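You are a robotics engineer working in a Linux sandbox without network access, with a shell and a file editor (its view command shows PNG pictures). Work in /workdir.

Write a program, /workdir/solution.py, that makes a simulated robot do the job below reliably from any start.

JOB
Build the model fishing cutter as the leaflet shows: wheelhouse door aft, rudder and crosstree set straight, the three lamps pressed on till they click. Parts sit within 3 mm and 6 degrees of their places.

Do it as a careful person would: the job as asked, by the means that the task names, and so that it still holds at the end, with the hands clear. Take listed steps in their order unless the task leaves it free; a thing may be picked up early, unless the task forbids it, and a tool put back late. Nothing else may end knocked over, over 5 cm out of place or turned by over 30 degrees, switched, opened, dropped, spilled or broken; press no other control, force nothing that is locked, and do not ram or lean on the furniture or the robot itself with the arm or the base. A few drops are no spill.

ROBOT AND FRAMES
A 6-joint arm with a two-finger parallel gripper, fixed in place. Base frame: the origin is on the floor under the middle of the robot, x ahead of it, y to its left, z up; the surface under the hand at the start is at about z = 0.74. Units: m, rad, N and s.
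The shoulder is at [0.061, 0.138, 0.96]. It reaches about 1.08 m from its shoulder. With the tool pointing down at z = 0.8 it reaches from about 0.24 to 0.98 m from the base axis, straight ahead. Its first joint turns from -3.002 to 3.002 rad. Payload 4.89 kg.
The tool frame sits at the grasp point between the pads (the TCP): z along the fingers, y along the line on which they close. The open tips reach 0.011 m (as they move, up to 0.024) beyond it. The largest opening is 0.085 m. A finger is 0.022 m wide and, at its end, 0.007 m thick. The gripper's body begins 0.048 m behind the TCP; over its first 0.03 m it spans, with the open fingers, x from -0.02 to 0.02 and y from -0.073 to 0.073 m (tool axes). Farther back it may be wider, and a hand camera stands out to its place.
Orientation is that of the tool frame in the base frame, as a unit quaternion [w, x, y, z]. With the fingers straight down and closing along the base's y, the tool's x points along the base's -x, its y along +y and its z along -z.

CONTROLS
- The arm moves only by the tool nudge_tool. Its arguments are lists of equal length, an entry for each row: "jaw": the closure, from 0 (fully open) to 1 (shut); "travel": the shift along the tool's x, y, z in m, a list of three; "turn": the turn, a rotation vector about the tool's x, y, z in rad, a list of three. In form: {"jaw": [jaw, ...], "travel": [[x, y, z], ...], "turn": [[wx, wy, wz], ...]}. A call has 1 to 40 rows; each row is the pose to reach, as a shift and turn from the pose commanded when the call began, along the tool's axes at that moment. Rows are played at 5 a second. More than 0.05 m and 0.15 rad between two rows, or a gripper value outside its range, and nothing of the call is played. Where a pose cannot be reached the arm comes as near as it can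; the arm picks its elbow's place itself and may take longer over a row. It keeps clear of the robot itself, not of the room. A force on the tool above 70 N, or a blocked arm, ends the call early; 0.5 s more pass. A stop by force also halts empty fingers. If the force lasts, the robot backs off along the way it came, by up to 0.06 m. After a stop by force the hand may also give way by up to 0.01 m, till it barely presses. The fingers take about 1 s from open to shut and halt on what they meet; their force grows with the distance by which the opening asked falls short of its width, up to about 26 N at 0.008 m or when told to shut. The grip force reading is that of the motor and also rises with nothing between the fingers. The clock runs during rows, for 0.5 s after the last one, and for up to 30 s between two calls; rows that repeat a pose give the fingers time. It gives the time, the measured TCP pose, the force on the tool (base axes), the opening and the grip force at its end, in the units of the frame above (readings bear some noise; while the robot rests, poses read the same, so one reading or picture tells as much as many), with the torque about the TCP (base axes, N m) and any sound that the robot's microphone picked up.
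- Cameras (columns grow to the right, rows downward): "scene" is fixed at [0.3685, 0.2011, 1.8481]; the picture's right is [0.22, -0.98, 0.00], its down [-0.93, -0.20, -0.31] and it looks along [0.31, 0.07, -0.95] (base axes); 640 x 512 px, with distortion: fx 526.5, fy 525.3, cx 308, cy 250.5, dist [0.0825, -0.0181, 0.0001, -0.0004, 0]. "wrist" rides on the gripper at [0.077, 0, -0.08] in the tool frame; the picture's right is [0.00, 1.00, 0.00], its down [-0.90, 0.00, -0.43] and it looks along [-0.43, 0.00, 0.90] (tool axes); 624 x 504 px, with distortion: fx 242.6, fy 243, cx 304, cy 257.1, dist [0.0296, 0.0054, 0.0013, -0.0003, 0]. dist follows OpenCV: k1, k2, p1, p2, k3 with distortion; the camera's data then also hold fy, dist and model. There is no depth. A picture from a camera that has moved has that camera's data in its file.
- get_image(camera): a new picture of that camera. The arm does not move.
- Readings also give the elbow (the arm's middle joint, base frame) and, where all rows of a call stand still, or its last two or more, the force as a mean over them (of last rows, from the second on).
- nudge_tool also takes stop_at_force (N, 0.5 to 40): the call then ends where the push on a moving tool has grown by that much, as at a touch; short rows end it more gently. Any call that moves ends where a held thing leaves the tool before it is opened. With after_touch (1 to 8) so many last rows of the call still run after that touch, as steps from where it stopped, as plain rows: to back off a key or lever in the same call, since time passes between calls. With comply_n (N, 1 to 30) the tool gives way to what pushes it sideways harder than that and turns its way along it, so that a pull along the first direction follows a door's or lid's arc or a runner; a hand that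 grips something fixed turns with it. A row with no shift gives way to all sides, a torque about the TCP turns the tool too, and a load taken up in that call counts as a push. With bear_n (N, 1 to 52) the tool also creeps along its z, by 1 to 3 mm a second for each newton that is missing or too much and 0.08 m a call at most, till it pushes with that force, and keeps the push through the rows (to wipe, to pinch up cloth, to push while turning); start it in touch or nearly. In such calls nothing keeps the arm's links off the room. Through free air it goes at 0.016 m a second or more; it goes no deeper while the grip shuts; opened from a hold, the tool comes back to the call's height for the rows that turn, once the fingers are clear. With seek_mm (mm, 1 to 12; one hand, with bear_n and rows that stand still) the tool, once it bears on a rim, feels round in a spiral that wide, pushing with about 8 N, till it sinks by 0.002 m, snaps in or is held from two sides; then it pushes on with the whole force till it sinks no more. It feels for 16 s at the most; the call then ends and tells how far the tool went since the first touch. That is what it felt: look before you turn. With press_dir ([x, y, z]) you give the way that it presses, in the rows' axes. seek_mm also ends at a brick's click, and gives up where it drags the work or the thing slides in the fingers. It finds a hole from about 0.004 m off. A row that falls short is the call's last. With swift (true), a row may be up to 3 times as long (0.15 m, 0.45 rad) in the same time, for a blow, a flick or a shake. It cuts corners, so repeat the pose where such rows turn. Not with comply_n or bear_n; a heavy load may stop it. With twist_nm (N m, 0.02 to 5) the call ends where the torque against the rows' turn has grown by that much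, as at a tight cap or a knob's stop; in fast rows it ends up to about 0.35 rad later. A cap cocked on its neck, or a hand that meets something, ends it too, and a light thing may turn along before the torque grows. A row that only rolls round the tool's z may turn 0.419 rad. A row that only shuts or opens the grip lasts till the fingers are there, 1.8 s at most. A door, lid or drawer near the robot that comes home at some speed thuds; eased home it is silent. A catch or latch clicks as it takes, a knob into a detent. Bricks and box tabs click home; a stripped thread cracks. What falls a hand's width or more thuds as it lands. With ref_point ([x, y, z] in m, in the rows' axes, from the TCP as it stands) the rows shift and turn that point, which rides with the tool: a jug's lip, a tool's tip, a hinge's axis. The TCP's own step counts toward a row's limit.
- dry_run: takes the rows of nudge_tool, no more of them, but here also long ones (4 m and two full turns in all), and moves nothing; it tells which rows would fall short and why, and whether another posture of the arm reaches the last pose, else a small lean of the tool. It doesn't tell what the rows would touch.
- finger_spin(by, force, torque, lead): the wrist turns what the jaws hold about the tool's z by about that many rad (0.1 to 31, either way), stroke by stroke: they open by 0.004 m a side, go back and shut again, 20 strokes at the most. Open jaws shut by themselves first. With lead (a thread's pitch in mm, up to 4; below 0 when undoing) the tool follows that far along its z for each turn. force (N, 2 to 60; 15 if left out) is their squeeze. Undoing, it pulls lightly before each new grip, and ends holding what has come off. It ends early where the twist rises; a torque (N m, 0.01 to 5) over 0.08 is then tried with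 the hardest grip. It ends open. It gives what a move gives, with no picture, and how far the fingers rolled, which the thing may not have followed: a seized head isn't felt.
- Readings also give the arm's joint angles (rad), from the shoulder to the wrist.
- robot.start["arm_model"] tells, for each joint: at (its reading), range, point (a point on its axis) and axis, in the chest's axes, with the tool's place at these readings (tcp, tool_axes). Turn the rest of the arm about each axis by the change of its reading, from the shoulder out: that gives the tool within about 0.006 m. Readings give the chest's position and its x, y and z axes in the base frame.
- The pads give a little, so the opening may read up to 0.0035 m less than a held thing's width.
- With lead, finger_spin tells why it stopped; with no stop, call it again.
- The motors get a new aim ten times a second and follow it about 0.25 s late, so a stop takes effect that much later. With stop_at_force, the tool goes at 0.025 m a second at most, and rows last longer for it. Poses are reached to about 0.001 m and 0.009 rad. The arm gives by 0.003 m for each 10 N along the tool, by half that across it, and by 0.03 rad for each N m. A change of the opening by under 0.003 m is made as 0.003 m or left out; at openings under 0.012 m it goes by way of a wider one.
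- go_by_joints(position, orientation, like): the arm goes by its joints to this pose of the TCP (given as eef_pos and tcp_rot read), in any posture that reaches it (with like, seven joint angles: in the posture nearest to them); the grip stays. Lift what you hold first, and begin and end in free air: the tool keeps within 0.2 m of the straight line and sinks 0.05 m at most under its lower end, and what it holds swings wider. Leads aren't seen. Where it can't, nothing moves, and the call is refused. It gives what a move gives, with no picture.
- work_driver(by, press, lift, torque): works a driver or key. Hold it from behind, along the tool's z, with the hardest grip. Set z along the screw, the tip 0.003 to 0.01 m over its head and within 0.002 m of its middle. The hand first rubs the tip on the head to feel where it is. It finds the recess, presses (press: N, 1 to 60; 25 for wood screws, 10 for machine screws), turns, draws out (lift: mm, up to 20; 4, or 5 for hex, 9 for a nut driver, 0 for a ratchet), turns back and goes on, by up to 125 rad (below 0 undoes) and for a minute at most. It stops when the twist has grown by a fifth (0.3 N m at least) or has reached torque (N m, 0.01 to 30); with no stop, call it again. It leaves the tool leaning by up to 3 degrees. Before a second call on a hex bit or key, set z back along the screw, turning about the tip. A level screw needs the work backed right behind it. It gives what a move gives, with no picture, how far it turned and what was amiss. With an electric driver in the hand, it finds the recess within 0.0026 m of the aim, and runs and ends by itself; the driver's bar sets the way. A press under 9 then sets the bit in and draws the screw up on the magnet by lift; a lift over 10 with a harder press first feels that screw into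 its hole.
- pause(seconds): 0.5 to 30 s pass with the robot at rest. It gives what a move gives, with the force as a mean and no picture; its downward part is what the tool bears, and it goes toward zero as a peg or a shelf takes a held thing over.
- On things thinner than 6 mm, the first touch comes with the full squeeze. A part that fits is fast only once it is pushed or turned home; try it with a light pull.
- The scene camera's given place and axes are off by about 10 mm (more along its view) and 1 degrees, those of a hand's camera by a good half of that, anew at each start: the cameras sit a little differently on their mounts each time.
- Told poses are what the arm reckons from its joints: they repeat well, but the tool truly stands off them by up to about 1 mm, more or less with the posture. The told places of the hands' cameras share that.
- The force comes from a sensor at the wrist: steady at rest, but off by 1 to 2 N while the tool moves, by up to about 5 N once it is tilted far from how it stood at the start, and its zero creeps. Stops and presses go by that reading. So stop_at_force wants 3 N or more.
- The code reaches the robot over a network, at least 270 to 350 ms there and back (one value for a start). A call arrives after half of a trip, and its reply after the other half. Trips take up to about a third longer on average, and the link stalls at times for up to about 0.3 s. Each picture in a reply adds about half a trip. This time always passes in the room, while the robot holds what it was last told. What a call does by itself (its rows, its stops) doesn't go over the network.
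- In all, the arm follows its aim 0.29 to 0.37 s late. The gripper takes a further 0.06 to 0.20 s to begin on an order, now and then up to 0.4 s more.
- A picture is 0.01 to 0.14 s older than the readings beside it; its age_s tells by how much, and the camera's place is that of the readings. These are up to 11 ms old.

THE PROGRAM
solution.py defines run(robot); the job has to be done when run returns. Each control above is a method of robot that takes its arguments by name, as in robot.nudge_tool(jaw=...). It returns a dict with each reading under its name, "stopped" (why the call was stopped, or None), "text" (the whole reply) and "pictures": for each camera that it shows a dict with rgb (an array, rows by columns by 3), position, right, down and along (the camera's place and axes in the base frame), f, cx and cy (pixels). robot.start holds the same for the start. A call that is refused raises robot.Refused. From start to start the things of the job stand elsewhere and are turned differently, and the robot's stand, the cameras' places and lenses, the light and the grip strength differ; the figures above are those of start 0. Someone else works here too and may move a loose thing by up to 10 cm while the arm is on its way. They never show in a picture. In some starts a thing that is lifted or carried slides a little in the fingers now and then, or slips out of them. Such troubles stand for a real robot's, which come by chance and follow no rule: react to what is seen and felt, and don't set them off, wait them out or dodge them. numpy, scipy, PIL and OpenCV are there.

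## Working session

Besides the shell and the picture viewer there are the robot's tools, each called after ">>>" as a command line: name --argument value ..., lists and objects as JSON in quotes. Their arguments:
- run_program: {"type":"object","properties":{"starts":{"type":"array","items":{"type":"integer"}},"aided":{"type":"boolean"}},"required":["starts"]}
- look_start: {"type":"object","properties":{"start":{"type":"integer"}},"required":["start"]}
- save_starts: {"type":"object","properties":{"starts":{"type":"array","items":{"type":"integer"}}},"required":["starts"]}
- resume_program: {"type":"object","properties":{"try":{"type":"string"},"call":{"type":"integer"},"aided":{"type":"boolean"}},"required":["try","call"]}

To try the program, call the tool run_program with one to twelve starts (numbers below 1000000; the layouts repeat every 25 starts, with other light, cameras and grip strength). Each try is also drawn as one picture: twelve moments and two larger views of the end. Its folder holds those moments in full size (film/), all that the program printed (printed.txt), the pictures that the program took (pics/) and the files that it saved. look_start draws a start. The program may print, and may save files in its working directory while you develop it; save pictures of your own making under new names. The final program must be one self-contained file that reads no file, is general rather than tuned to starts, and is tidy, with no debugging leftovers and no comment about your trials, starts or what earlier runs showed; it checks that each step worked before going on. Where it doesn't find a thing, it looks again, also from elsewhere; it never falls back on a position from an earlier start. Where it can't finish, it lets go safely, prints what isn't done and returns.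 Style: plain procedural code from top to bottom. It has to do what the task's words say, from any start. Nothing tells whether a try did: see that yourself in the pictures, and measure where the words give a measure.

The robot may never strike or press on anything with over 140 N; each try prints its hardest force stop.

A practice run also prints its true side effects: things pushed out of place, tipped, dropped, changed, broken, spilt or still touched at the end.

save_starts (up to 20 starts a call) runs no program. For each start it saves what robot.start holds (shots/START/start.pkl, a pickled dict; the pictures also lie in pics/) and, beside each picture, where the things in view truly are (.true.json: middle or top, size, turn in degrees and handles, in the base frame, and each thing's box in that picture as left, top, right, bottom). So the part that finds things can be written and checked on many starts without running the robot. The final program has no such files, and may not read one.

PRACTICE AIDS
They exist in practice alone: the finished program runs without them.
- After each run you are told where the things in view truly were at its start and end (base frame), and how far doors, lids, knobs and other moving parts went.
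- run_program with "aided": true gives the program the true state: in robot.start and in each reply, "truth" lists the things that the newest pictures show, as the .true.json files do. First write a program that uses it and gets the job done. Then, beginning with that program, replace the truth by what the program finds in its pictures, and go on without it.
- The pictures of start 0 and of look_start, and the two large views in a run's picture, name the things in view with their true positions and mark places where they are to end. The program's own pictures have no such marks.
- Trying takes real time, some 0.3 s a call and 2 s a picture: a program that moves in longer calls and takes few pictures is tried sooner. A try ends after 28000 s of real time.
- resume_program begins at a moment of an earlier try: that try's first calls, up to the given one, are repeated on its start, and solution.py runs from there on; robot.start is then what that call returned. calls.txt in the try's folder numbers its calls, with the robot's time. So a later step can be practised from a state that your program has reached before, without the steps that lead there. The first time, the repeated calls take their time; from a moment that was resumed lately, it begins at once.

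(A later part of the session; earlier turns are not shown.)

View /workdir/v/a.png

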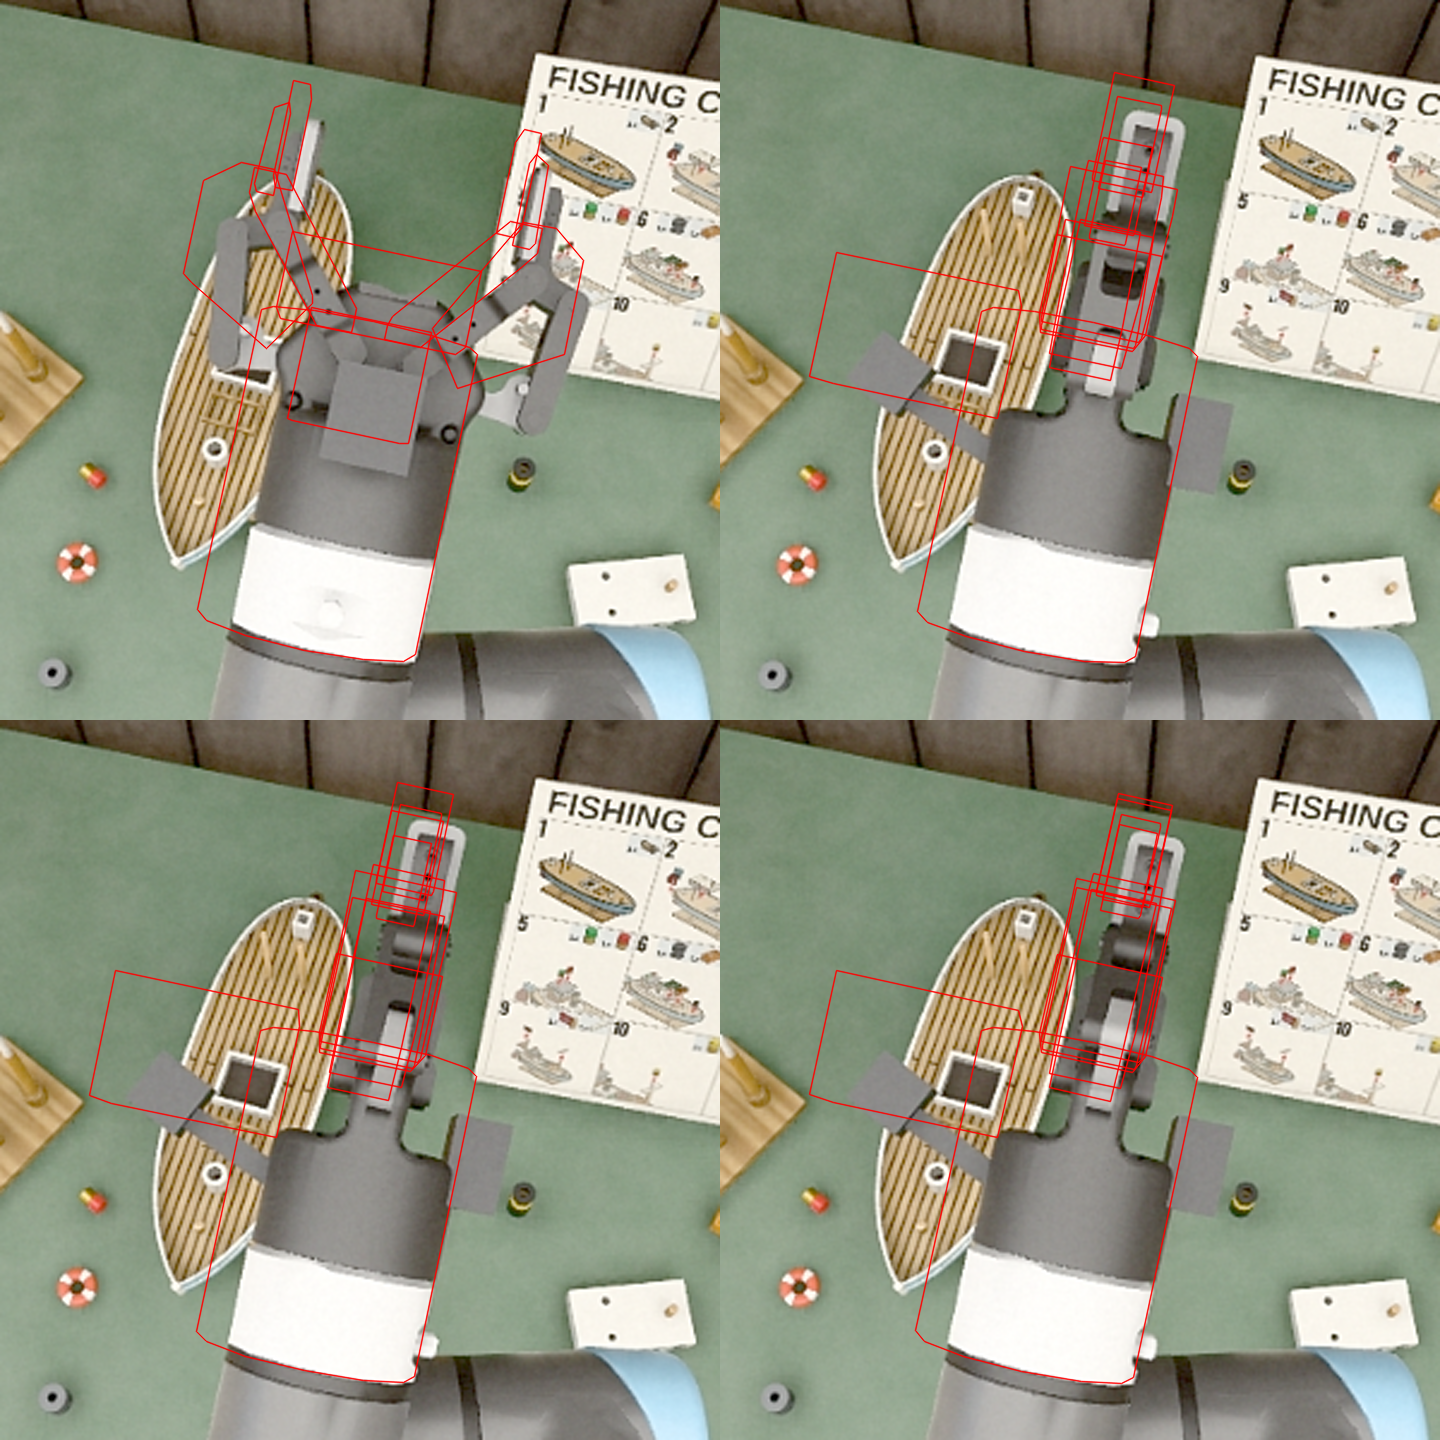

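```bash
cd /workdir/dev; ls -la; wc -l p*.py; cat mk.py; cat p0_head.py p1_models.py
```

```text
total 252
drwxr-xr-x 2 agent agent  4096 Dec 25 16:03 .
drwxr-xr-x 8 agent agent  4096 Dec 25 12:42 ..
-rw-r--r-- 1 agent agent  2468 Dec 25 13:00 ba.py
-rw-r--r-- 1 agent agent  2279 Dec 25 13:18 dv.py
-rw-r--r-- 1 agent agent  5977 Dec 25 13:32 e1.py
-rw-r--r-- 1 agent agent  2179 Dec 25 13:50 e2.py
-rw-r--r-- 1 agent agent  3034 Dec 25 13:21 f_hull.py
-rw-r--r-- 1 agent agent  2764 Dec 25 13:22 f_parts.py
-rw-r--r-- 1 agent agent  2266 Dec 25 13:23 f_rack.py
-rw-r--r-- 1 agent agent  3114 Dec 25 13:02 geo.py
-rw-r--r-- 1 agent agent  2280 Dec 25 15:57 h.py
-rw-r--r-- 1 agent agent  1895 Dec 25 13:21 hull.pkl
-rw-r--r-- 1 agent agent  1293 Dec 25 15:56 lv.py
-rw-r--r-- 1 agent agent   678 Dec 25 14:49 mk.py
-rw-r--r-- 1 agent agent  4900 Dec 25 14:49 p0_head.py
-rw-r--r-- 1 agent agent  8196 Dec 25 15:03 p1_models.py
-rw-r--r-- 1 agent agent  9823 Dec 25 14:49 p2_see.py
-rw-r--r-- 1 agent agent  9843 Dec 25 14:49 p3_arm.py
-rw-r--r-- 1 agent agent  6854 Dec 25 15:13 p4_plan.py
-rw-r--r-- 1 agent agent 11444 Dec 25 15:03 p5_find.py
-rw-r--r-- 1 agent agent  4992 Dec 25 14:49 p6_survey.py
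-rw-r--r-- 1 agent agent 16191 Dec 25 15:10 p7_build.py
-rw-r--r-- 1 agent agent  3686 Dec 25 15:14 p9_dev.py
-rw-r--r-- 1 agent agent  3829 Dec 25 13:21 pfit.py
-rw-r--r-- 1 agent agent   443 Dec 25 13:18 t1.py
-rw-r--r-- 1 agent agent  1285 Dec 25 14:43 t10.py
-rw-r--r-- 1 agent agent   546 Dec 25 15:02 t11.py
-rw-r--r-- 1 agent agent   568 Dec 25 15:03 t12.py
-rw-r--r-- 1 agent agent   949 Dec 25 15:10 t13.py
-rw-r--r-- 1 agent agent  1038 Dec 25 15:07 t14.py
-rw-r--r-- 1 agent agent  1378 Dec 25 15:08 t15.py
-rw-r--r-- 1 agent agent  1470 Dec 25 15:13 t16.py
-rw-r--r-- 1 agent agent   578 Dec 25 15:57 t17.py
-rw-r--r-- 1 agent agent   450 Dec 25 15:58 t18.py
-rw-r--r-- 1 agent agent   789 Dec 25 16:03 t19.py
-rw-r--r-- 1 agent agent  1113 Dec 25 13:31 t2.py
-rw-r--r-- 1 agent agent  1138 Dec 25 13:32 t3.py
-rw-r--r-- 1 agent agent   485 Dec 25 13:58 t4.py
-rw-r--r-- 1 agent agent   671 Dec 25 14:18 t5.py
-rw-r--r-- 1 agent agent  1000 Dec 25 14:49 t6.py
-rw-r--r-- 1 agent agent   484 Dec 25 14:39 t7.py
-rw-r--r-- 1 agent agent  2195 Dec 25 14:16 t8.py
-rw-r--r-- 1 agent agent   709 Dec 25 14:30 t9.py
-rw-r--r-- 1 agent agent   739 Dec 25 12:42 x1.py
-rw-r--r-- 1 agent agent  2672 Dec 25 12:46 x2.py
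-rw-r--r-- 1 agent agent  2046 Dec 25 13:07 x3.py
-rw-r--r-- 1 agent agent   841 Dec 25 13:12 x4.py
-rw-r--r-- 1 agent agent  3343 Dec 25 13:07 xlib.py
  140 p0_head.py
  124 p1_models.py
  210 p2_see.py
  216 p3_arm.py
  123 p4_plan.py
  207 p5_find.py
  108 p6_survey.py
  353 p7_build.py
   58 p9_dev.py
   62 pfit.py
 1601 total
import sys,re
P=['p0_head.py','p1_models.py','p2_see.py','p3_arm.py','p5_find.py','p6_survey.py','p4_plan.py','p7_build.py']
src='\n'.join(open('/workdir/dev/'+f).read() for f in P)
if 'final' in sys.argv:
    out=[]
    for l in src.splitlines():
        if l.endswith('# DEV'): continue
        if l.endswith('# DEDENT'): l=l[4:-10]
        out.append(l)
    src='\n'.join(out)+'\n'
else:
    src+=open('/workdir/dev/p9_dev.py').read()
    if len(sys.argv)>1 and sys.argv[1].endswith('.pkl'): src+='RESUME = %r\n'%open(sys.argv[1],'rb').read()
if __name__=='__main__': open('/workdir/solution.py','w').write(src); compile(src,'s','exec'); print(len(src.splitlines()),'lines')
"""Builds the model fishing cutter. Lengths are in mm, angles in rad, poses are 4 x 4 matrices."""
import functools
import itertools

import cv2
import numpy as np
from scipy.interpolate import CubicSpline
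from scipy.spatial import ConvexHull, KDTree
from scipy.spatial.transform import Rotation

# ---------------------------------------------------------------- poses


def pose(shift=(0, 0, 0), turn=(0, 0, 0)):
    T = np.eye(4)
    T[:3, :3] = cv2.Rodrigues(np.array(turn, float))[0]
    T[:3, 3] = shift
    return T


def inverse(T):
    return np.linalg.inv(T)


def carry(T, points):
    return np.asarray(points, float) @ T[:3, :3].T + T[:3, 3]


def turn_of(T):
    return Rotation.from_matrix(T[:3, :3]).as_rotvec()


def heading(T):
    return np.arctan2(T[1, 0], T[0, 0])


def wrap(angle):
    return (angle + np.pi) % (2 * np.pi) - np.pi


def length(v):
    return np.linalg.norm(v, axis=-1)


def unit(v):
    return v / (length(v)[..., None] + 1e-12)


def shifted(T, by):
    return pose(by) @ T


# ---------------------------------------------------------------- shapes made of convex solids

FACES = 14
VAGUE = (np.nan, np.nan, np.nan)


def edge(a, b, radius=0.0):
    """Samples along a line: point, direction, and the radius of the tube whose outline they mark."""
    a, b = np.array(a, float), np.array(b, float)
    n = int(np.clip(length(b - a) / 1.5, 1, 24))
    points = a + (b - a) * (np.arange(n)[:, None] + 0.5) / n
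    return np.c_[points, np.tile(unit(b - a), (n, 1)), np.full(n, radius)]


def circle(x, y, z, r, radius=0.0):
    a = np.linspace(0, 2 * np.pi, int(np.clip(5 * r, 16, 40)), endpoint=False)
    return np.c_[x + r * np.cos(a), y + r * np.sin(a), z + 0 * a, -np.sin(a), np.cos(a), 0 * a, radius + 0 * a]


def solid(corners, colour, edges=None):
    corners = np.array(corners, float)
    hull = ConvexHull(corners)
    planes = hull.equations[np.unique(hull.equations.round(3), axis=0, return_index=True)[1]]
    if colour is VAGUE:
        edges = []
    if edges is None:
        on = np.abs(corners @ planes[:, :3].T + planes[:, 3]) < 1e-3
        pairs = itertools.combinations(range(len(corners)), 2)
        edges = [edge(corners[i], corners[j]) for i, j in pairs if np.sum(on[i] & on[j]) > 1]
    planes = np.vstack([planes, np.tile([0, 0, 0, -1e3], (FACES - len(planes), 1))])
    return dict(corners=corners, planes=planes, colour=colour, edges=np.vstack([np.zeros((0, 7))] + edges),
                triangles=corners[hull.simplices])


def block(x0, x1, y0, y1, z0, z1, colour):
    return solid(list(itertools.product((x0, x1), (y0, y1), (z0, z1))), colour)


def slab(x, half_x, half_y, z0, z1, colour):
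    return block(x - half_x, x + half_x, -half_y, half_y, z0, z1, colour)


def plate(outline, half_y, colour):
    return solid([(x, y, z) for x, z in outline for y in (-half_y, half_y)], colour)


def rod(x, y, r, z0, z1, colour):
    a = np.arange(12) * np.pi / 6
    corners = [(x + r * np.cos(t), y + r * np.sin(t), z) for t in a for z in (z0, z1)]
    edges = [circle(x, y, z1, r)]
    if z1 - z0 > 1:
        edges += [circle(x, y, z0, r), edge((x, y, z0), (x, y, z1), r), edge((x, y, z0), (x, y, z1), -r)]
    return solid(corners, colour, edges)


def bore(x, y, r, z, colour=(30, 25, 20)):
    return rod(x, y, r, z - 0.1, z + 0.05, colour)


def tray(x, half_x, half_y, wall, z0, z1, colour):
    return [block(x - half_x, x - half_x + wall, -half_y, half_y, z0, z1, colour),
            block(x + half_x - wall, x + half_x, -half_y, half_y, z0, z1, colour),
            block(x - half_x, x + half_x, -half_y, wall - half_y, z0, z1, colour),
            block(x - half_x, x + half_x, half_y - wall, half_y, z0, z1, colour)]


def shape(solids):
    low = np.array([s["corners"].min(0) for s in solids])
    high = np.array([s["corners"].max(0) for s in solids])
    return dict(solids=solids, planes=np.array([s["planes"] for s in solids]),
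                corners=np.vstack([s["corners"] for s in solids]), edges=np.vstack([s["edges"] for s in solids]),
                colours=np.array([s["colour"] for s in solids], float),
                middles=(low + high) / 2, radii=length(high - low) / 2,
                middle=(low.min(0) + high.max(0)) / 2, radius=length(high.max(0) - low.min(0)) / 2)


def skin(body):
    """Points all over a shape's surface."""
    if "skin" not in body:
        spacing, points = np.clip(body["radius"] / 30, 3, 12), [body["corners"]]
        for a, b, c in np.vstack([s["triangles"] for s in body["solids"]]):
            n = int(max(length(a - b), length(b - c), length(c - a)) / spacing) + 1
            i, j = np.triu_indices(n + 1)
            points.append((np.outer(i, a) + np.outer(j - i, b) + np.outer(n - j, c)) / n)
        points = np.vstack(points)
        body["skin"] = points[np.unique((points / spacing).round(), axis=0, return_index=True)[1]]
    return body["skin"]


# ---------------------------------------------------------------- the kit: x forward, y to port, z up from a part's foot

CLOTH = (108, 138, 112)
WHITE, WOOD, TEAK, DECK = (300, 300, 300), (265, 210, 150), (235, 180, 95), (215, 171, 116)
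BRASS, RED, ORANGE, GLASS = (235, 195, 70), (275, 105, 85), (250, 168, 85), (195, 220, 228)
BLACK, GREY, IRON, SKY = (12, 10, 8), (80, 74, 62), (85, 88, 88), (182, 245, 285)
RAIL = [(-182.7, 0, 91.2), (-176, 21.6, 90.5), (-155, 41.3, 89.6), (-110, 57.3, 88.3), (-50, 62.9, 87), (10, 63.2, 87),
        (70, 59.1, 88.8), (120, 47.3, 92.2), (165, 26.4, 96.4), (194, 1.0, 100.9)]


def hull_body():
    mirrored = [(x, -y, z) for x, y, z in RAIL[:0:-1]] + RAIL
    spline = CubicSpline(np.arange(len(mirrored)), mirrored)
    t = np.linspace(0, len(mirrored) - 1, 55)
    outer = spline(t)
    inner = outer + 3.5 * unit(np.cross(spline(t, 1), (0, 0, 1)))
    solids = []
    for i in range(len(t) - 1):
        top, along = np.array([outer[i], outer[i + 1], inner[i], inner[i + 1]]), unit(spline(t[i], 1))
        marks = [edge(p - along, p + along) for p in (outer[i], inner[i])]
        solids.append(solid(np.vstack([top, top * (0.98, 0.98, 0) + (0, 0, 81)]), WHITE, marks))
    side = outer[len(t) // 2:]
    for a, b in zip(side[:-3:3], side[3::3]):
        rim = np.array([(p[0] * 0.98, s * p[1] * 0.98, 82) for p in (a, b) for s in (1, -1)])
        solids.append(solid(np.vstack([rim, rim - (0, 0, 1)]), DECK, []))
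        solids.append(solid(np.vstack([rim - (0, 0, 0.5), rim * (0.95, 0.8, 0.4)]), VAGUE))
    solids += [slab(0, 132, 52, 0, 10, VAGUE), slab(0, 80, 36, 10, 40, VAGUE), block(-188, 172, -4, 4, 16, 70, VAGUE),
               block(186, 200, -4, 4, 60, 108, VAGUE), block(-186, -177, -4, 4, 60, 94, VAGUE)]
    return solids + tray(5.5, 24.1, 27.1, 4.3, 82, 93.8, WHITE) + tray(55.5, 14, 24, 3, 82, 88.7, (204, 157, 100)) + [
        slab(5.5, 19.8, 22.8, 82, 82.5, (53, 43, 34)),
        rod(95.5, 0, 10.6, 82, 103.8, WHITE), bore(95.5, 0, 6, 103.8, GREY),
        slab(-154.5, 8.1, 8.1, 82, 103.8, WHITE), slab(-154.5, 4.25, 4.25, 103.7, 103.85, GREY),
        rod(139.5, 0, 4, 82, 96.5, WOOD), rod(-193.3, 0, 6.6, 48.5, 76, BRASS), bore(-193.3, 0, 3.2, 76),
        rod(-101.5, 16, 3, 82, 161.5, WOOD), rod(-101.5, -16, 3, 82, 161.5, WOOD)]


def deck_seams():
    ends = [(-172, 180), (-172, 172), (-168, 160), (-160, 145), (-148, 125), (-128, 100)]
    return [block(*ends[abs(k)], 8.87 * k - 1.15, 8.87 * k + 1.15, 81.9, 82.03, (134, 101, 64)) for k in range(-5, 6)]


def lamp(colour):
    return shape([rod(0, 0, 7, 0, 10.7, BRASS), rod(0, 0, 7.3, 10.7, 22, colour), rod(0, 0, 5.5, 22, 23.3, colour),
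                  bore(0, 0, 3.2, 0, (75, 35, 5))])


def lifebuoy():
    solids = []
    for i in range(12):
        ends = [pose(turn=(0, 0, (i + k) * np.pi / 6)) for k in (-0.5, 0.5)]
        section = [(11.5 + 5 * np.cos(a), 0, 5 + 5 * np.sin(a)) for a in np.arange(8) * np.pi / 4]
        a, b = (carry(T, (11.7, 0, 5)) for T in ends)
        marks = [edge(a, b, 5), edge(a, b, -5), edge(*(carry(ends[0], (r, 0, 9.7)) for r in (9.5, 13.5)))]
        solids.append(solid(np.vstack([carry(T, section) for T in ends]), WHITE if i % 3 == 0 else RED, marks))
    return shape(solids)


def dowel_holes(x, z, colour):
    return [bore(x, y, 3.5, z, colour) for y in (-16, 16)]


def leaflet():
    return shape([plate([(1, 2.5), (3.5, 3.2), (-45, 87.3), (-48, 86.3)], 210, (315, 308, 302)),
                  plate([(-45, 87.3), (-48, 86.3), (-148, 265), (-153, 262)], 210, VAGUE),
                  plate([(-4, 0), (-154, 255), (-186, 0)], 208, VAGUE)])


SHAPES = {
    "camera": shape([slab(0, 5, 5, -5, 5, VAGUE)]),
    "plain hull": shape(hull_body()), "hull": shape(hull_body() + deck_seams()),
    "rack": shape([block(-69.6, 34.6, -194.7, 24, 0, 12, (195, 145, 85)), rod(0, 0, 10.5, 12, 33.6, (180, 135, 65)),
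                   block(-8, 8, -65, -49, 12, 33.6, (180, 135, 65)), rod(0, -112.7, 5.5, 12, 26, (180, 135, 65)),
                   rod(0, -169.7, 6.5, 12, 71, (180, 135, 65))]),
    "leaflet": leaflet(),
    "casing": shape([slab(0, 50, 28, 0, 20, WHITE), rod(32, 0, 4, 20, 38.6, WOOD)] + dowel_holes(-20, 20, GREY)),
    "wheelhouse": shape([slab(0, 23.8, 24.7, 0, 40.2, (190, 140, 95)), block(-24.2, -23, -9.2, 9.2, 2.5, 37, WHITE)]
                        + [block(x - 6.2, x + 6.2, -25.1, 25.1, 21.3, 35.8, GLASS) for x in (0, 15)]
                        + [block(23, 24.2, y - 6.2, y + 6.2, 21.3, 35.8, GLASS) for y in (-15.5, 0, 15.5)]
                        + dowel_holes(0, 40.2, (45, 15, 0))),
    "roof": shape([slab(0, 28, 29, 0, 8.5, (175, 180, 192))] + dowel_holes(0, 8.5, BLACK) + dowel_holes(0, 0, BLACK)),
    "funnel": shape([rod(0, 0, 9.85, 0, 28.4, IRON), rod(0, 0, 9.85, 28.4, 38.8, (235, 208, 85)),
                     rod(0, 0, 9.85, 38.8, 48, IRON), bore(0, 0, 4.35, 48, BLACK)]),
    "hatch": shape([slab(0, 19.3, 22.3, 0, 7.5, VAGUE), slab(0, 25, 28, 7.5, 15.5, (83, 136, 97)), rod(0, 0, 5.5, 15.5, 29.6, WOOD)]),
    "box": shape([slab(0, 10.5, 20.5, 0, 4.3, (190, 115, 45)), slab(0, 14, 24, 4.3, 16, ORANGE), slab(0, 7, 18, 16, 17, VAGUE)]
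                 + tray(0, 14, 24, 3.1, 16, 23, ORANGE)),
    "capstan": shape([rod(0, 0, 12, 0, 4, IRON), rod(0, 0, 9.5, 4, 15.5, IRON),
                      rod(0, 0, 12, 15.5, 25, (130, 137, 143)), bore(0, 0, 4.3, 25, BLACK)]),
    "crosstree": shape([slab(0, 7.1, 34, 0, 8.7, WHITE), bore(0, 0, 3.8, 8.7, GREY), bore(0, 0, 3.8, 0, GREY)]),
    "lifebuoy": lifebuoy(),
    "red lamp": lamp((262, 88, 70)), "green lamp": lamp((65, 210, 108)), "yellow lamp": lamp((292, 264, 118)),
    "main mast": shape([rod(0, 0, 5.75, 0, 105, TEAK), rod(0, 0, 3.4, 105, 139.2, (330, 330, 330))]),
    "mizzen mast": shape([slab(0, 4, 4, 0, 22, TEAK), rod(0, 0, 5.8, 22, 119.3, TEAK), rod(0, 0, 2.9, 119.3, 135.5, TEAK),
                          plate([(-5, 48.2), (-66.6, 54.3), (-5, 114.2)], 0.8, (245, 145, 98)),
                          plate([(-5, 44.8), (-69.4, 50.6), (-69.4, 54.6), (-5, 48.8)], 2, WOOD)]),
    "flag": shape([rod(0, 0, 7, 0, 30.7, WOOD), block(-42.5, -6.5, -1, 1, 4, 31, RED),
                   block(-42.7, -6.5, -1.2, 1.2, 15, 20.1, WHITE), block(-22.2, -17.6, -1.25, 1.25, 3.7, 31.3, WHITE)]),
    "rudder": shape([block(-26.3, 4.5, -5.8, 5.8, 0, 19.3, SKY), rod(0, 0, 2.8, -22, 0, VAGUE),
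                     plate([(-9.6, 0), (-26.3, 0), (-45.8, -26), (-45.8, -54.3), (-9.6, -54.3)], 3, (140, 80, 55))]),
}


def turns(n, height=None):
    """The poses that look alike: n turns about z and, with a height, the same upside down."""
    alike = [pose(turn=(0, 0, 2 * np.pi * k / n)) for k in range(n)]
    return alike + ([T @ pose((0, 0, height), (np.pi, 0, 0)) for T in alike] if height else [])


ALIKE = {kind: turns(1) for kind in SHAPES}
ALIKE.update({kind: turns(24) for kind in ("funnel", "capstan", "main mast", "red lamp", "green lamp", "yellow lamp")})
ALIKE.update(roof=turns(2, 8.5), hatch=turns(2), box=turns(2), crosstree=turns(2, 8.7), lifebuoy=turns(24, 10))
RACKED = {"main mast": pose((0, 0, 12)), "mizzen mast": pose((0, -57, 12), (0, -0.025, 0)),
          "flag": pose((0, -112.8, 26), (0, -0.044, 0)), "rudder": pose((0, -169.7, 71), (0, -0.045, 0))}

# The leaflet's order: part, what carries it, its place on that, and how far it slides onto its pin or into its socket.
STEPS = [("casing", "hull", (-81.5, 0, 82), 80), ("rudder", "hull", (-193.3, 0, 76), 24),
         ("wheelhouse", "hull", (-101.5, 0, 102), 60), ("funnel", "casing", (32, 0, 20), 20),
         ("roof", "hull", (-101.5, 0, 142.2), 20),
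         ("green lamp", "hull", (-101.5, -16, 150.7), 11.5), ("red lamp", "hull", (-101.5, 16, 150.7), 11.5),
         ("hatch", "hull", (5.5, 0, 86.3), 7.5), ("box", "hull", (55.5, 0, 84.4), 4.3), ("capstan", "hull", (139.5, 0, 82), 16),
         ("upper box", "box", (0, 0, 18.7), 4.3), ("lifebuoy", "hatch", (0, 0, 15.5), 15.5),
         ("mizzen mast", "hull", (-154.5, 0, 82), 22), ("main mast", "hull", (95.5, 0, 82), 22),
         ("flag", "mizzen mast", (0, 0, 119.3), 18), ("crosstree", "main mast", (0, 0, 105), 35),
         ("yellow lamp", "main mast", (0, 0, 128.5), 11.5)]
```

```bash
cd /workdir/dev; cat p2_see.py p3_arm.py
```

```text
# ---------------------------------------------------------------- what a camera should see

SHADOW = 20
CHANCE = np.random.default_rng(0)
state = {}


def thing(kind, at, on=None):
    """on is what the pose is given in: None for the base frame, "hand", or another thing."""
    return dict(kind=kind, shape=SHAPES[kind], pose=at, on=on, lost=False, fell=False, clicked=False)


def is_lost(item):
    return item["lost"] or isinstance(item["on"], dict) and is_lost(item["on"])


def known():
    return [item for item in state["kit"].values() if not is_lost(item)]


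def riders(item):
    above = [other for other in state["kit"].values() if other["on"] is item]
    return above + [rider for other in above for rider in riders(other)]


def all_but(*items):
    return [other for other in known() if not any(other is item for item in items)]


def where(item, view=None):
    if item["on"] is None:
        return item["pose"]
    if isinstance(item["on"], str):
        return (view or state)["hand"] @ item["pose"]
    return where(item["on"], view) @ item["pose"]


def pixels(view, points):
    p = carry(inverse(where(view["camera"], view)), points)
    depth = np.maximum(p[..., 2], 1.0)
    x, y = np.clip(p[..., 0] / depth, -3, 3), np.clip(p[..., 1] / depth, -3, 3)
    (k1, k2, p1, p2, k3), r = view["dist"], x * x + y * y
    gain = 1 + r * (k1 + r * (k2 + r * k3))
    u = x * gain + 2 * p1 * x * y + p2 * (r + 2 * x * x)
    v = y * gain + p1 * (r + 2 * y * y) + 2 * p2 * x * y
    uv = np.stack([u, v], -1) * np.diag(view["lens"])[:2] + view["lens"][:2, 2]
    return np.where((p[..., 2:] > 10) & (r[..., None] < 4), uv, -1e3)


def rays(view, uv):
    flat = cv2.undistortPoints(np.array(uv, float).reshape(-1, 1, 2), view["lens"], view["dist"]).reshape(-1, 2)
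    return unit(np.c_[flat, np.ones(len(flat))] @ where(view["camera"], view)[:3, :3].T)


def eye(view):
    return where(view["camera"], view)[:3, 3]


def at_height(view, uv, z):
    d = rays(view, uv)
    return eye(view) + d * ((z - eye(view)[2]) / np.minimum(d[:, 2], -0.05))[:, None]


def in_picture(view, uv, border=2):
    h, w = view["rgb"].shape[:2]
    return np.all((uv > border) & (uv < (w - 1 - border, h - 1 - border)), axis=-1)


def colour_at(view, uv):
    flat = np.asarray(uv, np.float32).reshape(-1, 2)
    rows = np.resize(flat, (len(flat) // 1000 + 1, 1000, 2))
    found = cv2.remap(view["rgb"], rows, None, cv2.INTER_LINEAR, borderMode=cv2.BORDER_REPLICATE)
    return found.reshape(-1, 3)[:len(flat)].reshape(np.shape(uv)[:-1] + (3,))


def cast(view, directions, things):
    """Distance, colour and index of the thing (-1 for the table) that each ray from the camera meets."""
    origin = eye(view)
    depth = (state["table"] - 1.5 - origin[2]) / np.minimum(directions[:, 2], -1e-3)
    colour = np.tile(np.array(CLOTH, float), (len(directions), 1))
    owner = np.full(len(directions), -1)
    for k, item in enumerate(things):
        body, T = item["shape"], where(item, view)
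        to = carry(T, body["middle"]) - origin
        near = np.flatnonzero((directions @ to) ** 2 > to @ to - body["radius"] ** 2)
        if not len(near):
            continue
        o, d = (origin - T[:3, 3]) @ T[:3, :3], directions[near] @ T[:3, :3]
        to = body["middles"] - o
        ray, part = np.nonzero((d @ to.T) ** 2 > np.sum(to * to, 1) - body["radii"] ** 2)
        normals = body["planes"][:, :, :3]
        slope = (normals[part] @ d[ray, :, None])[:, :, 0] + 1e-12
        t = -(normals @ o + body["planes"][:, :, 3])[part] / slope
        entries = np.where(slope < 0, t, -np.inf)
        face, enter = entries.argmax(1), entries.max(1)
        hit = np.flatnonzero((enter < np.where(slope > 0, t, np.inf).min(1)) & (enter > 0) & (enter < depth[near[ray]]))
        hit = hit[np.argsort(-enter[hit])]
        upward = normals[part[hit], face[hit]] @ T[2, :3]
        seen = near[ray[hit]]
        depth[seen], owner[seen] = enter[hit], k
        lit = body["colours"][part[hit]]
        colour[seen] = np.maximum(lit - ((25 + 0.33 * lit.mean(1)) * (1 - np.maximum(upward, -0.3)))[:, None], 0)
    return depth, colour, owner


def outline(view, item, things):
    """The item's edges that should show: own coordinates, normal in the picture, step in colour across."""
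    T, samples = where(item, view), item["shape"]["edges"]
    points, along = carry(T, samples[:, :3]), samples[:, 3:6] @ T[:3, :3].T
    across = np.cross(along, unit(points - eye(view)))
    points = points + unit(across) * samples[:, 6:]
    index = np.flatnonzero(in_picture(view, pixels(view, points), 4) & (length(across) > 0.15))
    points, along, sight = points[index], along[index], points[index] - eye(view)
    side = unit(across[index]) * length(sight)[:, None] / view["lens"][0, 0]
    depth, colour, owner = cast(view, unit(np.vstack([sight, sight - side, sight + side])), things + view["fingers"])
    colour[owner < 0] -= SHADOW
    n = len(index)
    step = colour[2 * n:] - colour[n:2 * n]
    good = (depth[:n] > length(sight) - 1.5) & (np.nan_to_num(length(step)) > 18)
    uv = pixels(view, points)
    normal = unit(pixels(view, points + along * 0.1) - uv)[:, ::-1] * (1, -1)
    normal *= np.sign(np.sum(normal * (pixels(view, points + side) - uv), 1))[:, None]
    return dict(points=carry(inverse(T), points[good]), uv=uv[good], normal=normal[good], step=step[good], index=index[good])


def edge_strength(view, uv, normal, step):
    change = colour_at(view, uv + normal) - colour_at(view, uv - normal)
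    wanted = np.sum(change * unit(step), -1)
    other_hue = np.std(change - wanted[..., None] * unit(step), -1)
    return (wanted - 0.6 * other_hue) / (0.45 * length(step) + 20)


def snap(view, edges, reach):
    """How far along its normal each edge really lies in the picture, and how clear it is there."""
    offsets = np.arange(-reach - 1, reach + 1.01, 0.5)
    normal = edges["normal"][:, None]
    strength = edge_strength(view, edges["uv"][:, None] + normal * offsets[:, None], normal, edges["step"][:, None])
    before, here, after = strength[:, :-2], strength[:, 1:-1], strength[:, 2:]
    peaks = np.where((here >= before) & (here > after), np.minimum(here, 1.2), 0) * np.exp(-0.5 * (offsets[1:-1] / reach) ** 2)
    rows, best = np.arange(len(peaks)), peaks.argmax(1)
    a, b, c = before[rows, best], here[rows, best], after[rows, best]
    offset = offsets[best + 1] + np.clip(0.25 * (a - c) / np.minimum(a - 2 * b + c, -1e-6), -0.5, 0.5)
    return offset, np.where((peaks[rows, best] > 0) & (b > 0.12), np.minimum(b, 1.0), 0)


def displaced(T, about, step):
    middle = carry(T, about)
    return pose(middle + step[:3], step[3:]) @ shifted(T, -middle)


def fit(views, shown, free, reaches=(5, 3, 2, 1.5)):
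    """Moves the free things, each given with six standard deviations in the axes of what it is on, till the edges
    of the shown things lie on those in the views. Returns the share of each shown thing's edges that was found."""
    first, things = [item["pose"] for item, _ in free], all_but(*shown) + shown
    spread = np.array([s for _, s in free], float).ravel()
    used, x = np.flatnonzero(spread), np.zeros(np.count_nonzero(spread))

    def settle(values):
        full = np.zeros(len(spread))
        full[used] = values * spread[used]
        for (item, _), T, step in zip(free, first, full.reshape(-1, 6)):
            item["pose"] = displaced(T, item["shape"]["middle"], step)

    def misses(values):
        settle(values)
        return np.concatenate([np.sum((pixels(v, carry(where(item, v), e["points"])) - e["uv"]) * e["normal"], 1) - offset
                               for v, item, e, offset, _ in matches])

    for reach in reaches:
        matches = []
        for view, item in itertools.product(views, shown):
            edges = outline(view, item, things)
            matches.append((view, item, edges) + snap(view, edges, reach))
        trust = np.concatenate([m[4] for m in matches])
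        miss = misses(x)
        slopes = np.array([(misses(x + 1e-3 * e) - miss) / 1e-3 for e in np.eye(len(x))]).reshape(len(x), -1).T
        step = np.zeros(len(x))
        for scale in (reach / 2, reach / 3, reach / 4, reach / 4):
            weight = trust / (1 + ((miss + slopes @ step) / scale) ** 2) / scale ** 2 / 4
            weighted = slopes.T * weight
            step = -np.linalg.solve(weighted @ slopes + np.eye(len(x)), weighted @ miss + x)
        x = x + step
    found = (np.abs(misses(x)) < 1.0) & (trust > 0)
    owner = np.concatenate([np.full(len(m[3]), i % len(shown)) for i, m in enumerate(matches)])
    return [found[owner == i].sum() / max(np.sum(owner == i), 20) for i in range(len(shown))]



def refit(views, item, spread, tries, reaches=(8, 5, 3, 2, 1.5)):
    """Fits the item from its present pose and from others round it, and keeps the best."""
    first, best = item["pose"], (-1, None)
    for k in range(tries):
        item["pose"] = displaced(first, item["shape"]["middle"], CHANCE.normal(size=6) * spread * (k > 0))
        share = fit(views, [item], [(item, spread)], reaches)[0]
        best = max(best, (share, item["pose"]), key=lambda b: b[0])
    item["pose"] = best[1]
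    return best[0]


def best_views(views, item, count):
    """Those of the views that show the item largest."""
    others, sizes = all_but(item, *riders(item)), []
    for view in views:
        points = carry(where(item, view), CHANCE.permutation(item["shape"]["edges"])[:80, :3])
        distance = length(points - eye(view))
        free = cast(view, unit(points - eye(view)), others + view["fingers"])[0] > distance - 3
        share = np.mean(free & in_picture(view, pixels(view, points)))
        sizes.append(share / distance.mean() * (share > 0.35))
    return [views[i] for i in np.argsort(sizes)[::-1][:count] if sizes[i]]

# ---------------------------------------------------------------- the arm: reach, room and motion

FULL_WIDTH, STRETCH, ROLL = 85.2, 803.0, 2.88
UP = np.array([0.0, 0.0, 1.0])
CAMERA_MOUNT = pose((77, 0, -80), (0, -0.4444, 0)) @ pose(turn=(0, 0, np.pi / 2))
MOUNT_PLAY = (8, 6, 12, 0.012, 0.012, 0.012)


class Mishap(Exception):
    """A move did not do what it should: the step is begun anew."""


class GiveUp(Exception):
    """The job can't be finished."""


def tip_reach(width):
    return np.sqrt(58 ** 2 - (width / 2 - 5.5) ** 2) - 33.6


def finger_solids(width, margin=0.0):
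    tip, half, solids = tip_reach(width), width / 2, []
    for outline_yz, half_x in (
            ([(half, tip), (half + 7, tip), (half + 7, tip - 38), (half, tip - 38)], 11),
            ([(half + 7, tip - 8), (half + 12.5, tip - 11), (half + 14, tip - 42), (half + 7, tip - 42)], 8),
            ([(half + 1.5, tip - 38), (half + 14, tip - 38), (half + 14, tip - 48), (22, -78), (7, -78), (7, -72)], 19.5),
            ([(half + 7, tip - 36), (half + 20, tip - 36), (half + 33, tip - 46), (max(half + 33, 60), -72), (40, -92), (25, -70)], 13.5)):
        grown = outline_yz + margin * np.sign(outline_yz - np.mean(outline_yz, 0))
        for side in (1, -1):
            solids.append(solid([(x, side * y, z) for y, z in grown for x in (-half_x - margin, half_x + margin)], VAGUE))
    return solids + [block(-20, 20, -37, 37, -78, -48, VAGUE)]


@functools.lru_cache(None)
def hand_shape(width):
    return shape(finger_solids(width) + [rod(0, 0, 44, -200, -78, VAGUE), block(30, 100, -26, 26, -118, -70, VAGUE)])


def hand_with(width, item=None, hold=None):
    """The hand's shape, with a box round the item where hold is that item's pose in the hand."""
    if item is None:
        return hand_shape(round(width))
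    corners = item["shape"]["corners"]
    box = list(itertools.product(*zip(corners.min(0), corners.max(0))))
    return shape(hand_shape(round(width))["solids"] + [solid(carry(hold, box), VAGUE)])


def posture(T):
    """The arm's joints for a hand pose, how far it is stretched, and the roll of its last joint."""
    wrist = T[:3, 3] - 242 * T[:3, 2] - state["shoulder"]
    swing = np.arctan2(wrist[1], wrist[0]) - np.arcsin(min(134 / length(wrist[:2]), 1))
    side = np.array([-np.sin(swing), np.cos(swing), 0])
    out = unit(np.cross(T[:3, 2], side))
    reach = wrist - 100 * out - 134 * side
    stretch = length(reach)
    along = (425 ** 2 - 392 ** 2 + stretch ** 2) / (2 * stretch)
    elbow = unit(reach) * along + np.cross(unit(reach), side) * np.sqrt(max(425 ** 2 - along ** 2, 0))
    joints = state["shoulder"] + np.array([138 * side, elbow + 138 * side, elbow, reach, reach + 134 * side, wrist])
    return joints, stretch, np.arctan2(np.cross(T[:3, 0], out) @ T[:3, 2], -out @ T[:3, 0])


def reachable(T):
    _, stretch, roll = posture(T)
    return 230 < stretch < STRETCH and abs(roll) < ROLL and T[2, 2] < -0.4


def hand_at(point, pointing, roll):
    """The hand pose with its fingers along pointing and the last joint at roll."""
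    T, z = pose(point), unit(np.array(pointing, float))
    y = unit(np.cross(z, (1, 0, 0)))
    T[:3, :3] = np.column_stack([np.cross(y, z), y, z])
    return T @ pose(turn=(0, 0, roll - posture(T)[2]))


def drawn_in(T):
    """The same pose, moved toward the robot as far as it takes to be in reach."""
    roll = posture(T)[2]
    while posture(T)[1] > STRETCH - 1:
        T = hand_at(T[:3, 3] - 4 * unit((T[:3, 3] - state["shoulder"]) * (1, 1, 0)), T[:3, 2], roll)
    return T


def obstacles(*without):
    return np.vstack([np.zeros((0, 3))] + [carry(where(t), skin(t["shape"])) for t in all_but(state["held"], *without)])


def clearance(T, body, points):
    """The least gap, up to 30 mm, from the hand and the arm to the points."""
    local = carry(inverse(T), points)
    local = local[np.all((local > body["corners"].min(0) - 30) & (local < body["corners"].max(0) + 30), axis=1)]
    planes = body["planes"].reshape(-1, 4)
    gap = (local @ planes[:, :3].T + planes[:, 3]).reshape(len(local), len(body["planes"]), FACES).max(2).min(initial=30)
    joints = posture(T)[0]
    high = points[points[:, 2] > joints[:, 2].min() - 100]
    for a, b in zip(joints, joints[1:]):
        nearest = a + np.outer(np.clip((high - a) @ (b - a) / ((b - a) @ (b - a)), 0, 1), b - a)
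        gap = min(gap, length(high - nearest).min(initial=999) - 68)
    return gap


def over_table(T, body):
    return carry(T, body["corners"])[:, 2].min() - state["table"]


def note(reply):
    w, x, y, z = reply["tcp_rot"]
    state["read"] = pose(np.array(reply["eef_pos"]) * 1000, Rotation.from_quat([x, y, z, w]).as_rotvec())
    state["hand"] = shifted(state["read"], state["offset"])
    state["width"] = reply["width"] * 1000
    state["sounds"] += str(reply.get("heard") or "")


def play(poses, **options):
    """Takes the hand through the poses. Returns whether it was stopped on the way."""
    while poses:
        rows = [inverse(state["hand"]) @ T for T in poses[:40]]
        rows = list(itertools.takewhile(lambda row: length(turn_of(row)) < 2.2, rows))
        reply = state["robot"].nudge_tool(jaw=[state["jaw"]] * len(rows), travel=[(row[:3, 3] / 1000).tolist() for row in rows],
                                          turn=[turn_of(row).tolist() for row in rows], **options)
        note(reply)
        log_play(reply, poses[len(rows) - 1], len(rows), options)  # DEV
        item = state["held"]
        if item and state["width"] < state["grip"] - 4:
            item.update(pose=where(item), on=None, lost=True, fell=True)
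            state["held"] = None
            raise Mishap(f"the {item['kind']} slipped out")
        if reply["stopped"]:
            return True
        poses = poses[len(rows):]
    return False


def straight(start, end, step=40.0):
    change = inverse(start) @ end
    n = int(max(length(change[:3, 3]) / step, length(turn_of(change)) / 0.11)) + 1
    return [start @ pose(change[:3, 3] * (i + 1) / n, turn_of(change) * (i + 1) / n) for i in range(n)]


def slide(end, step=40.0, **options):
    return play(straight(state["hand"], end, step) + [end], **options)


def set_width(width):
    state["jaw"] = float(np.clip(1 - width / FULL_WIDTH, 0, 1))
    play([state["hand"]] * 4)


def route(start, end, height):
    """Up to the height, round the robot and down again."""
    ends = []
    for T in (start, end):
        x, y, z = T[:3, 3] - state["shoulder"] * (1, 1, 0)
        bearing = np.arctan2(y, x)
        ends.append(np.r_[bearing, np.hypot(x, y), z, T[:3, 2] @ pose(turn=(0, 0, bearing))[:3, :3], posture(T)[2]])
    corners = [ends[0]] + [np.r_[e[:2], max(e[2], height), e[3:]] for e in ends] + [ends[1]]
    poses = [start]
    for a, b in zip(corners, corners[1:]):
        change = np.abs(b - a)
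        n = int(max(length(change[:3] * (max(a[1], b[1]), 1, 1)) / 42, (change[0] + length(change[3:6]) + change[6]) / 0.13) + 0.999)
        for v in np.linspace(a, b, n + 1)[1:]:
            swing = pose(state["shoulder"] * (1, 1, 0), (0, 0, v[0]))
            poses += straight(poses[-1], drawn_in(hand_at(carry(swing, (v[1], 0, v[2])), swing[:3, :3] @ v[3:6], v[6])), 46)
    return poses[1:] + straight(poses[-1], end)


def go(end, width=None):
    """Takes the hand, with what it holds, to a pose by the lowest route that is clear."""
    held, start, points = state["held"], state["hand"], obstacles()
    body = hand_with(max(state["width"], width or 0), held, held and held["pose"])

    def room(T):
        return min(clearance(T, body, points), over_table(T, body) - 35)

    tight = [(T[:3, 3], min(room(T) - 2, 20)) for T in (start, end)]
    best = (-np.inf, None)
    for height in min(start[2, 3], end[2, 3]) + np.arange(0, 330, 30):
        poses = route(start, end, height)
        spare = min(room(T) - min([20] + [gap for at, gap in tight if length((T[:3, 3] - at)[:2]) < 12]) for T in poses)
        best = max(best, (spare, poses), key=lambda b: b[0])
        if spare >= 0:
            break
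    if width is not None:
        state["jaw"] = float(np.clip(1 - width / FULL_WIDTH, 0, 1))
    log("  go", end[:3, 3].round(), "height", round(height), "spare", round(best[0], 1), [round(g) for _, g in tight])  # DEV
    play(best[1] + [end])
    miss = inverse(end) @ state["hand"]
    return length(miss[:3, 3]) < 6 and length(turn_of(miss)) < 0.06


def make_view(picture, camera=None, gain=1):
    told = pose(np.array(picture["position"]) * 1000)
    told[:3, :3] = Rotation.from_matrix(np.column_stack([picture[k] for k in ("right", "down", "along")])).as_matrix()
    lens = np.array([[picture["f"], 0, picture["cx"]], [0, picture.get("fy", picture["f"]), picture["cy"]], [0, 0, 1]])
    return dict(rgb=np.float32(picture["rgb"]) * gain, lens=lens, dist=np.array(picture.get("dist", np.zeros(5)), float),
                camera=camera or thing("camera", told), hand=told @ inverse(CAMERA_MOUNT), fingers=[])


def balance(views):
    """Scales the views' colours so that the cloth has its usual one, and returns the gain."""
    some = np.vstack([view["rgb"][::3, ::3].reshape(-1, 3) for view in views])
    green = some[(some[:, 1] > 1.06 * some[:, 0]) & (some[:, 1] > 1.06 * some[:, 2]) & (some[:, 1] > 45)]
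    gain = np.float32(CLOTH / np.median(green, 0)) if len(green) > 300 else 1
    for view in views:
        view["rgb"] *= gain
    return gain


def look():
    picture = state["robot"].get_image(camera="wrist")["pictures"]["wrist"]
    view = make_view(picture, state["camera"], state["gain"])
    view["fingers"] = [dict(shape=shape(finger_solids(state["width"], 0.8)), pose=np.eye(4), on="hand")]
    state["offset"] = view["hand"][:3, 3] - state["read"][:3, 3]
    state["hand"] = shifted(state["read"], state["offset"])
    keep(view, picture)  # DEV
    return view
```

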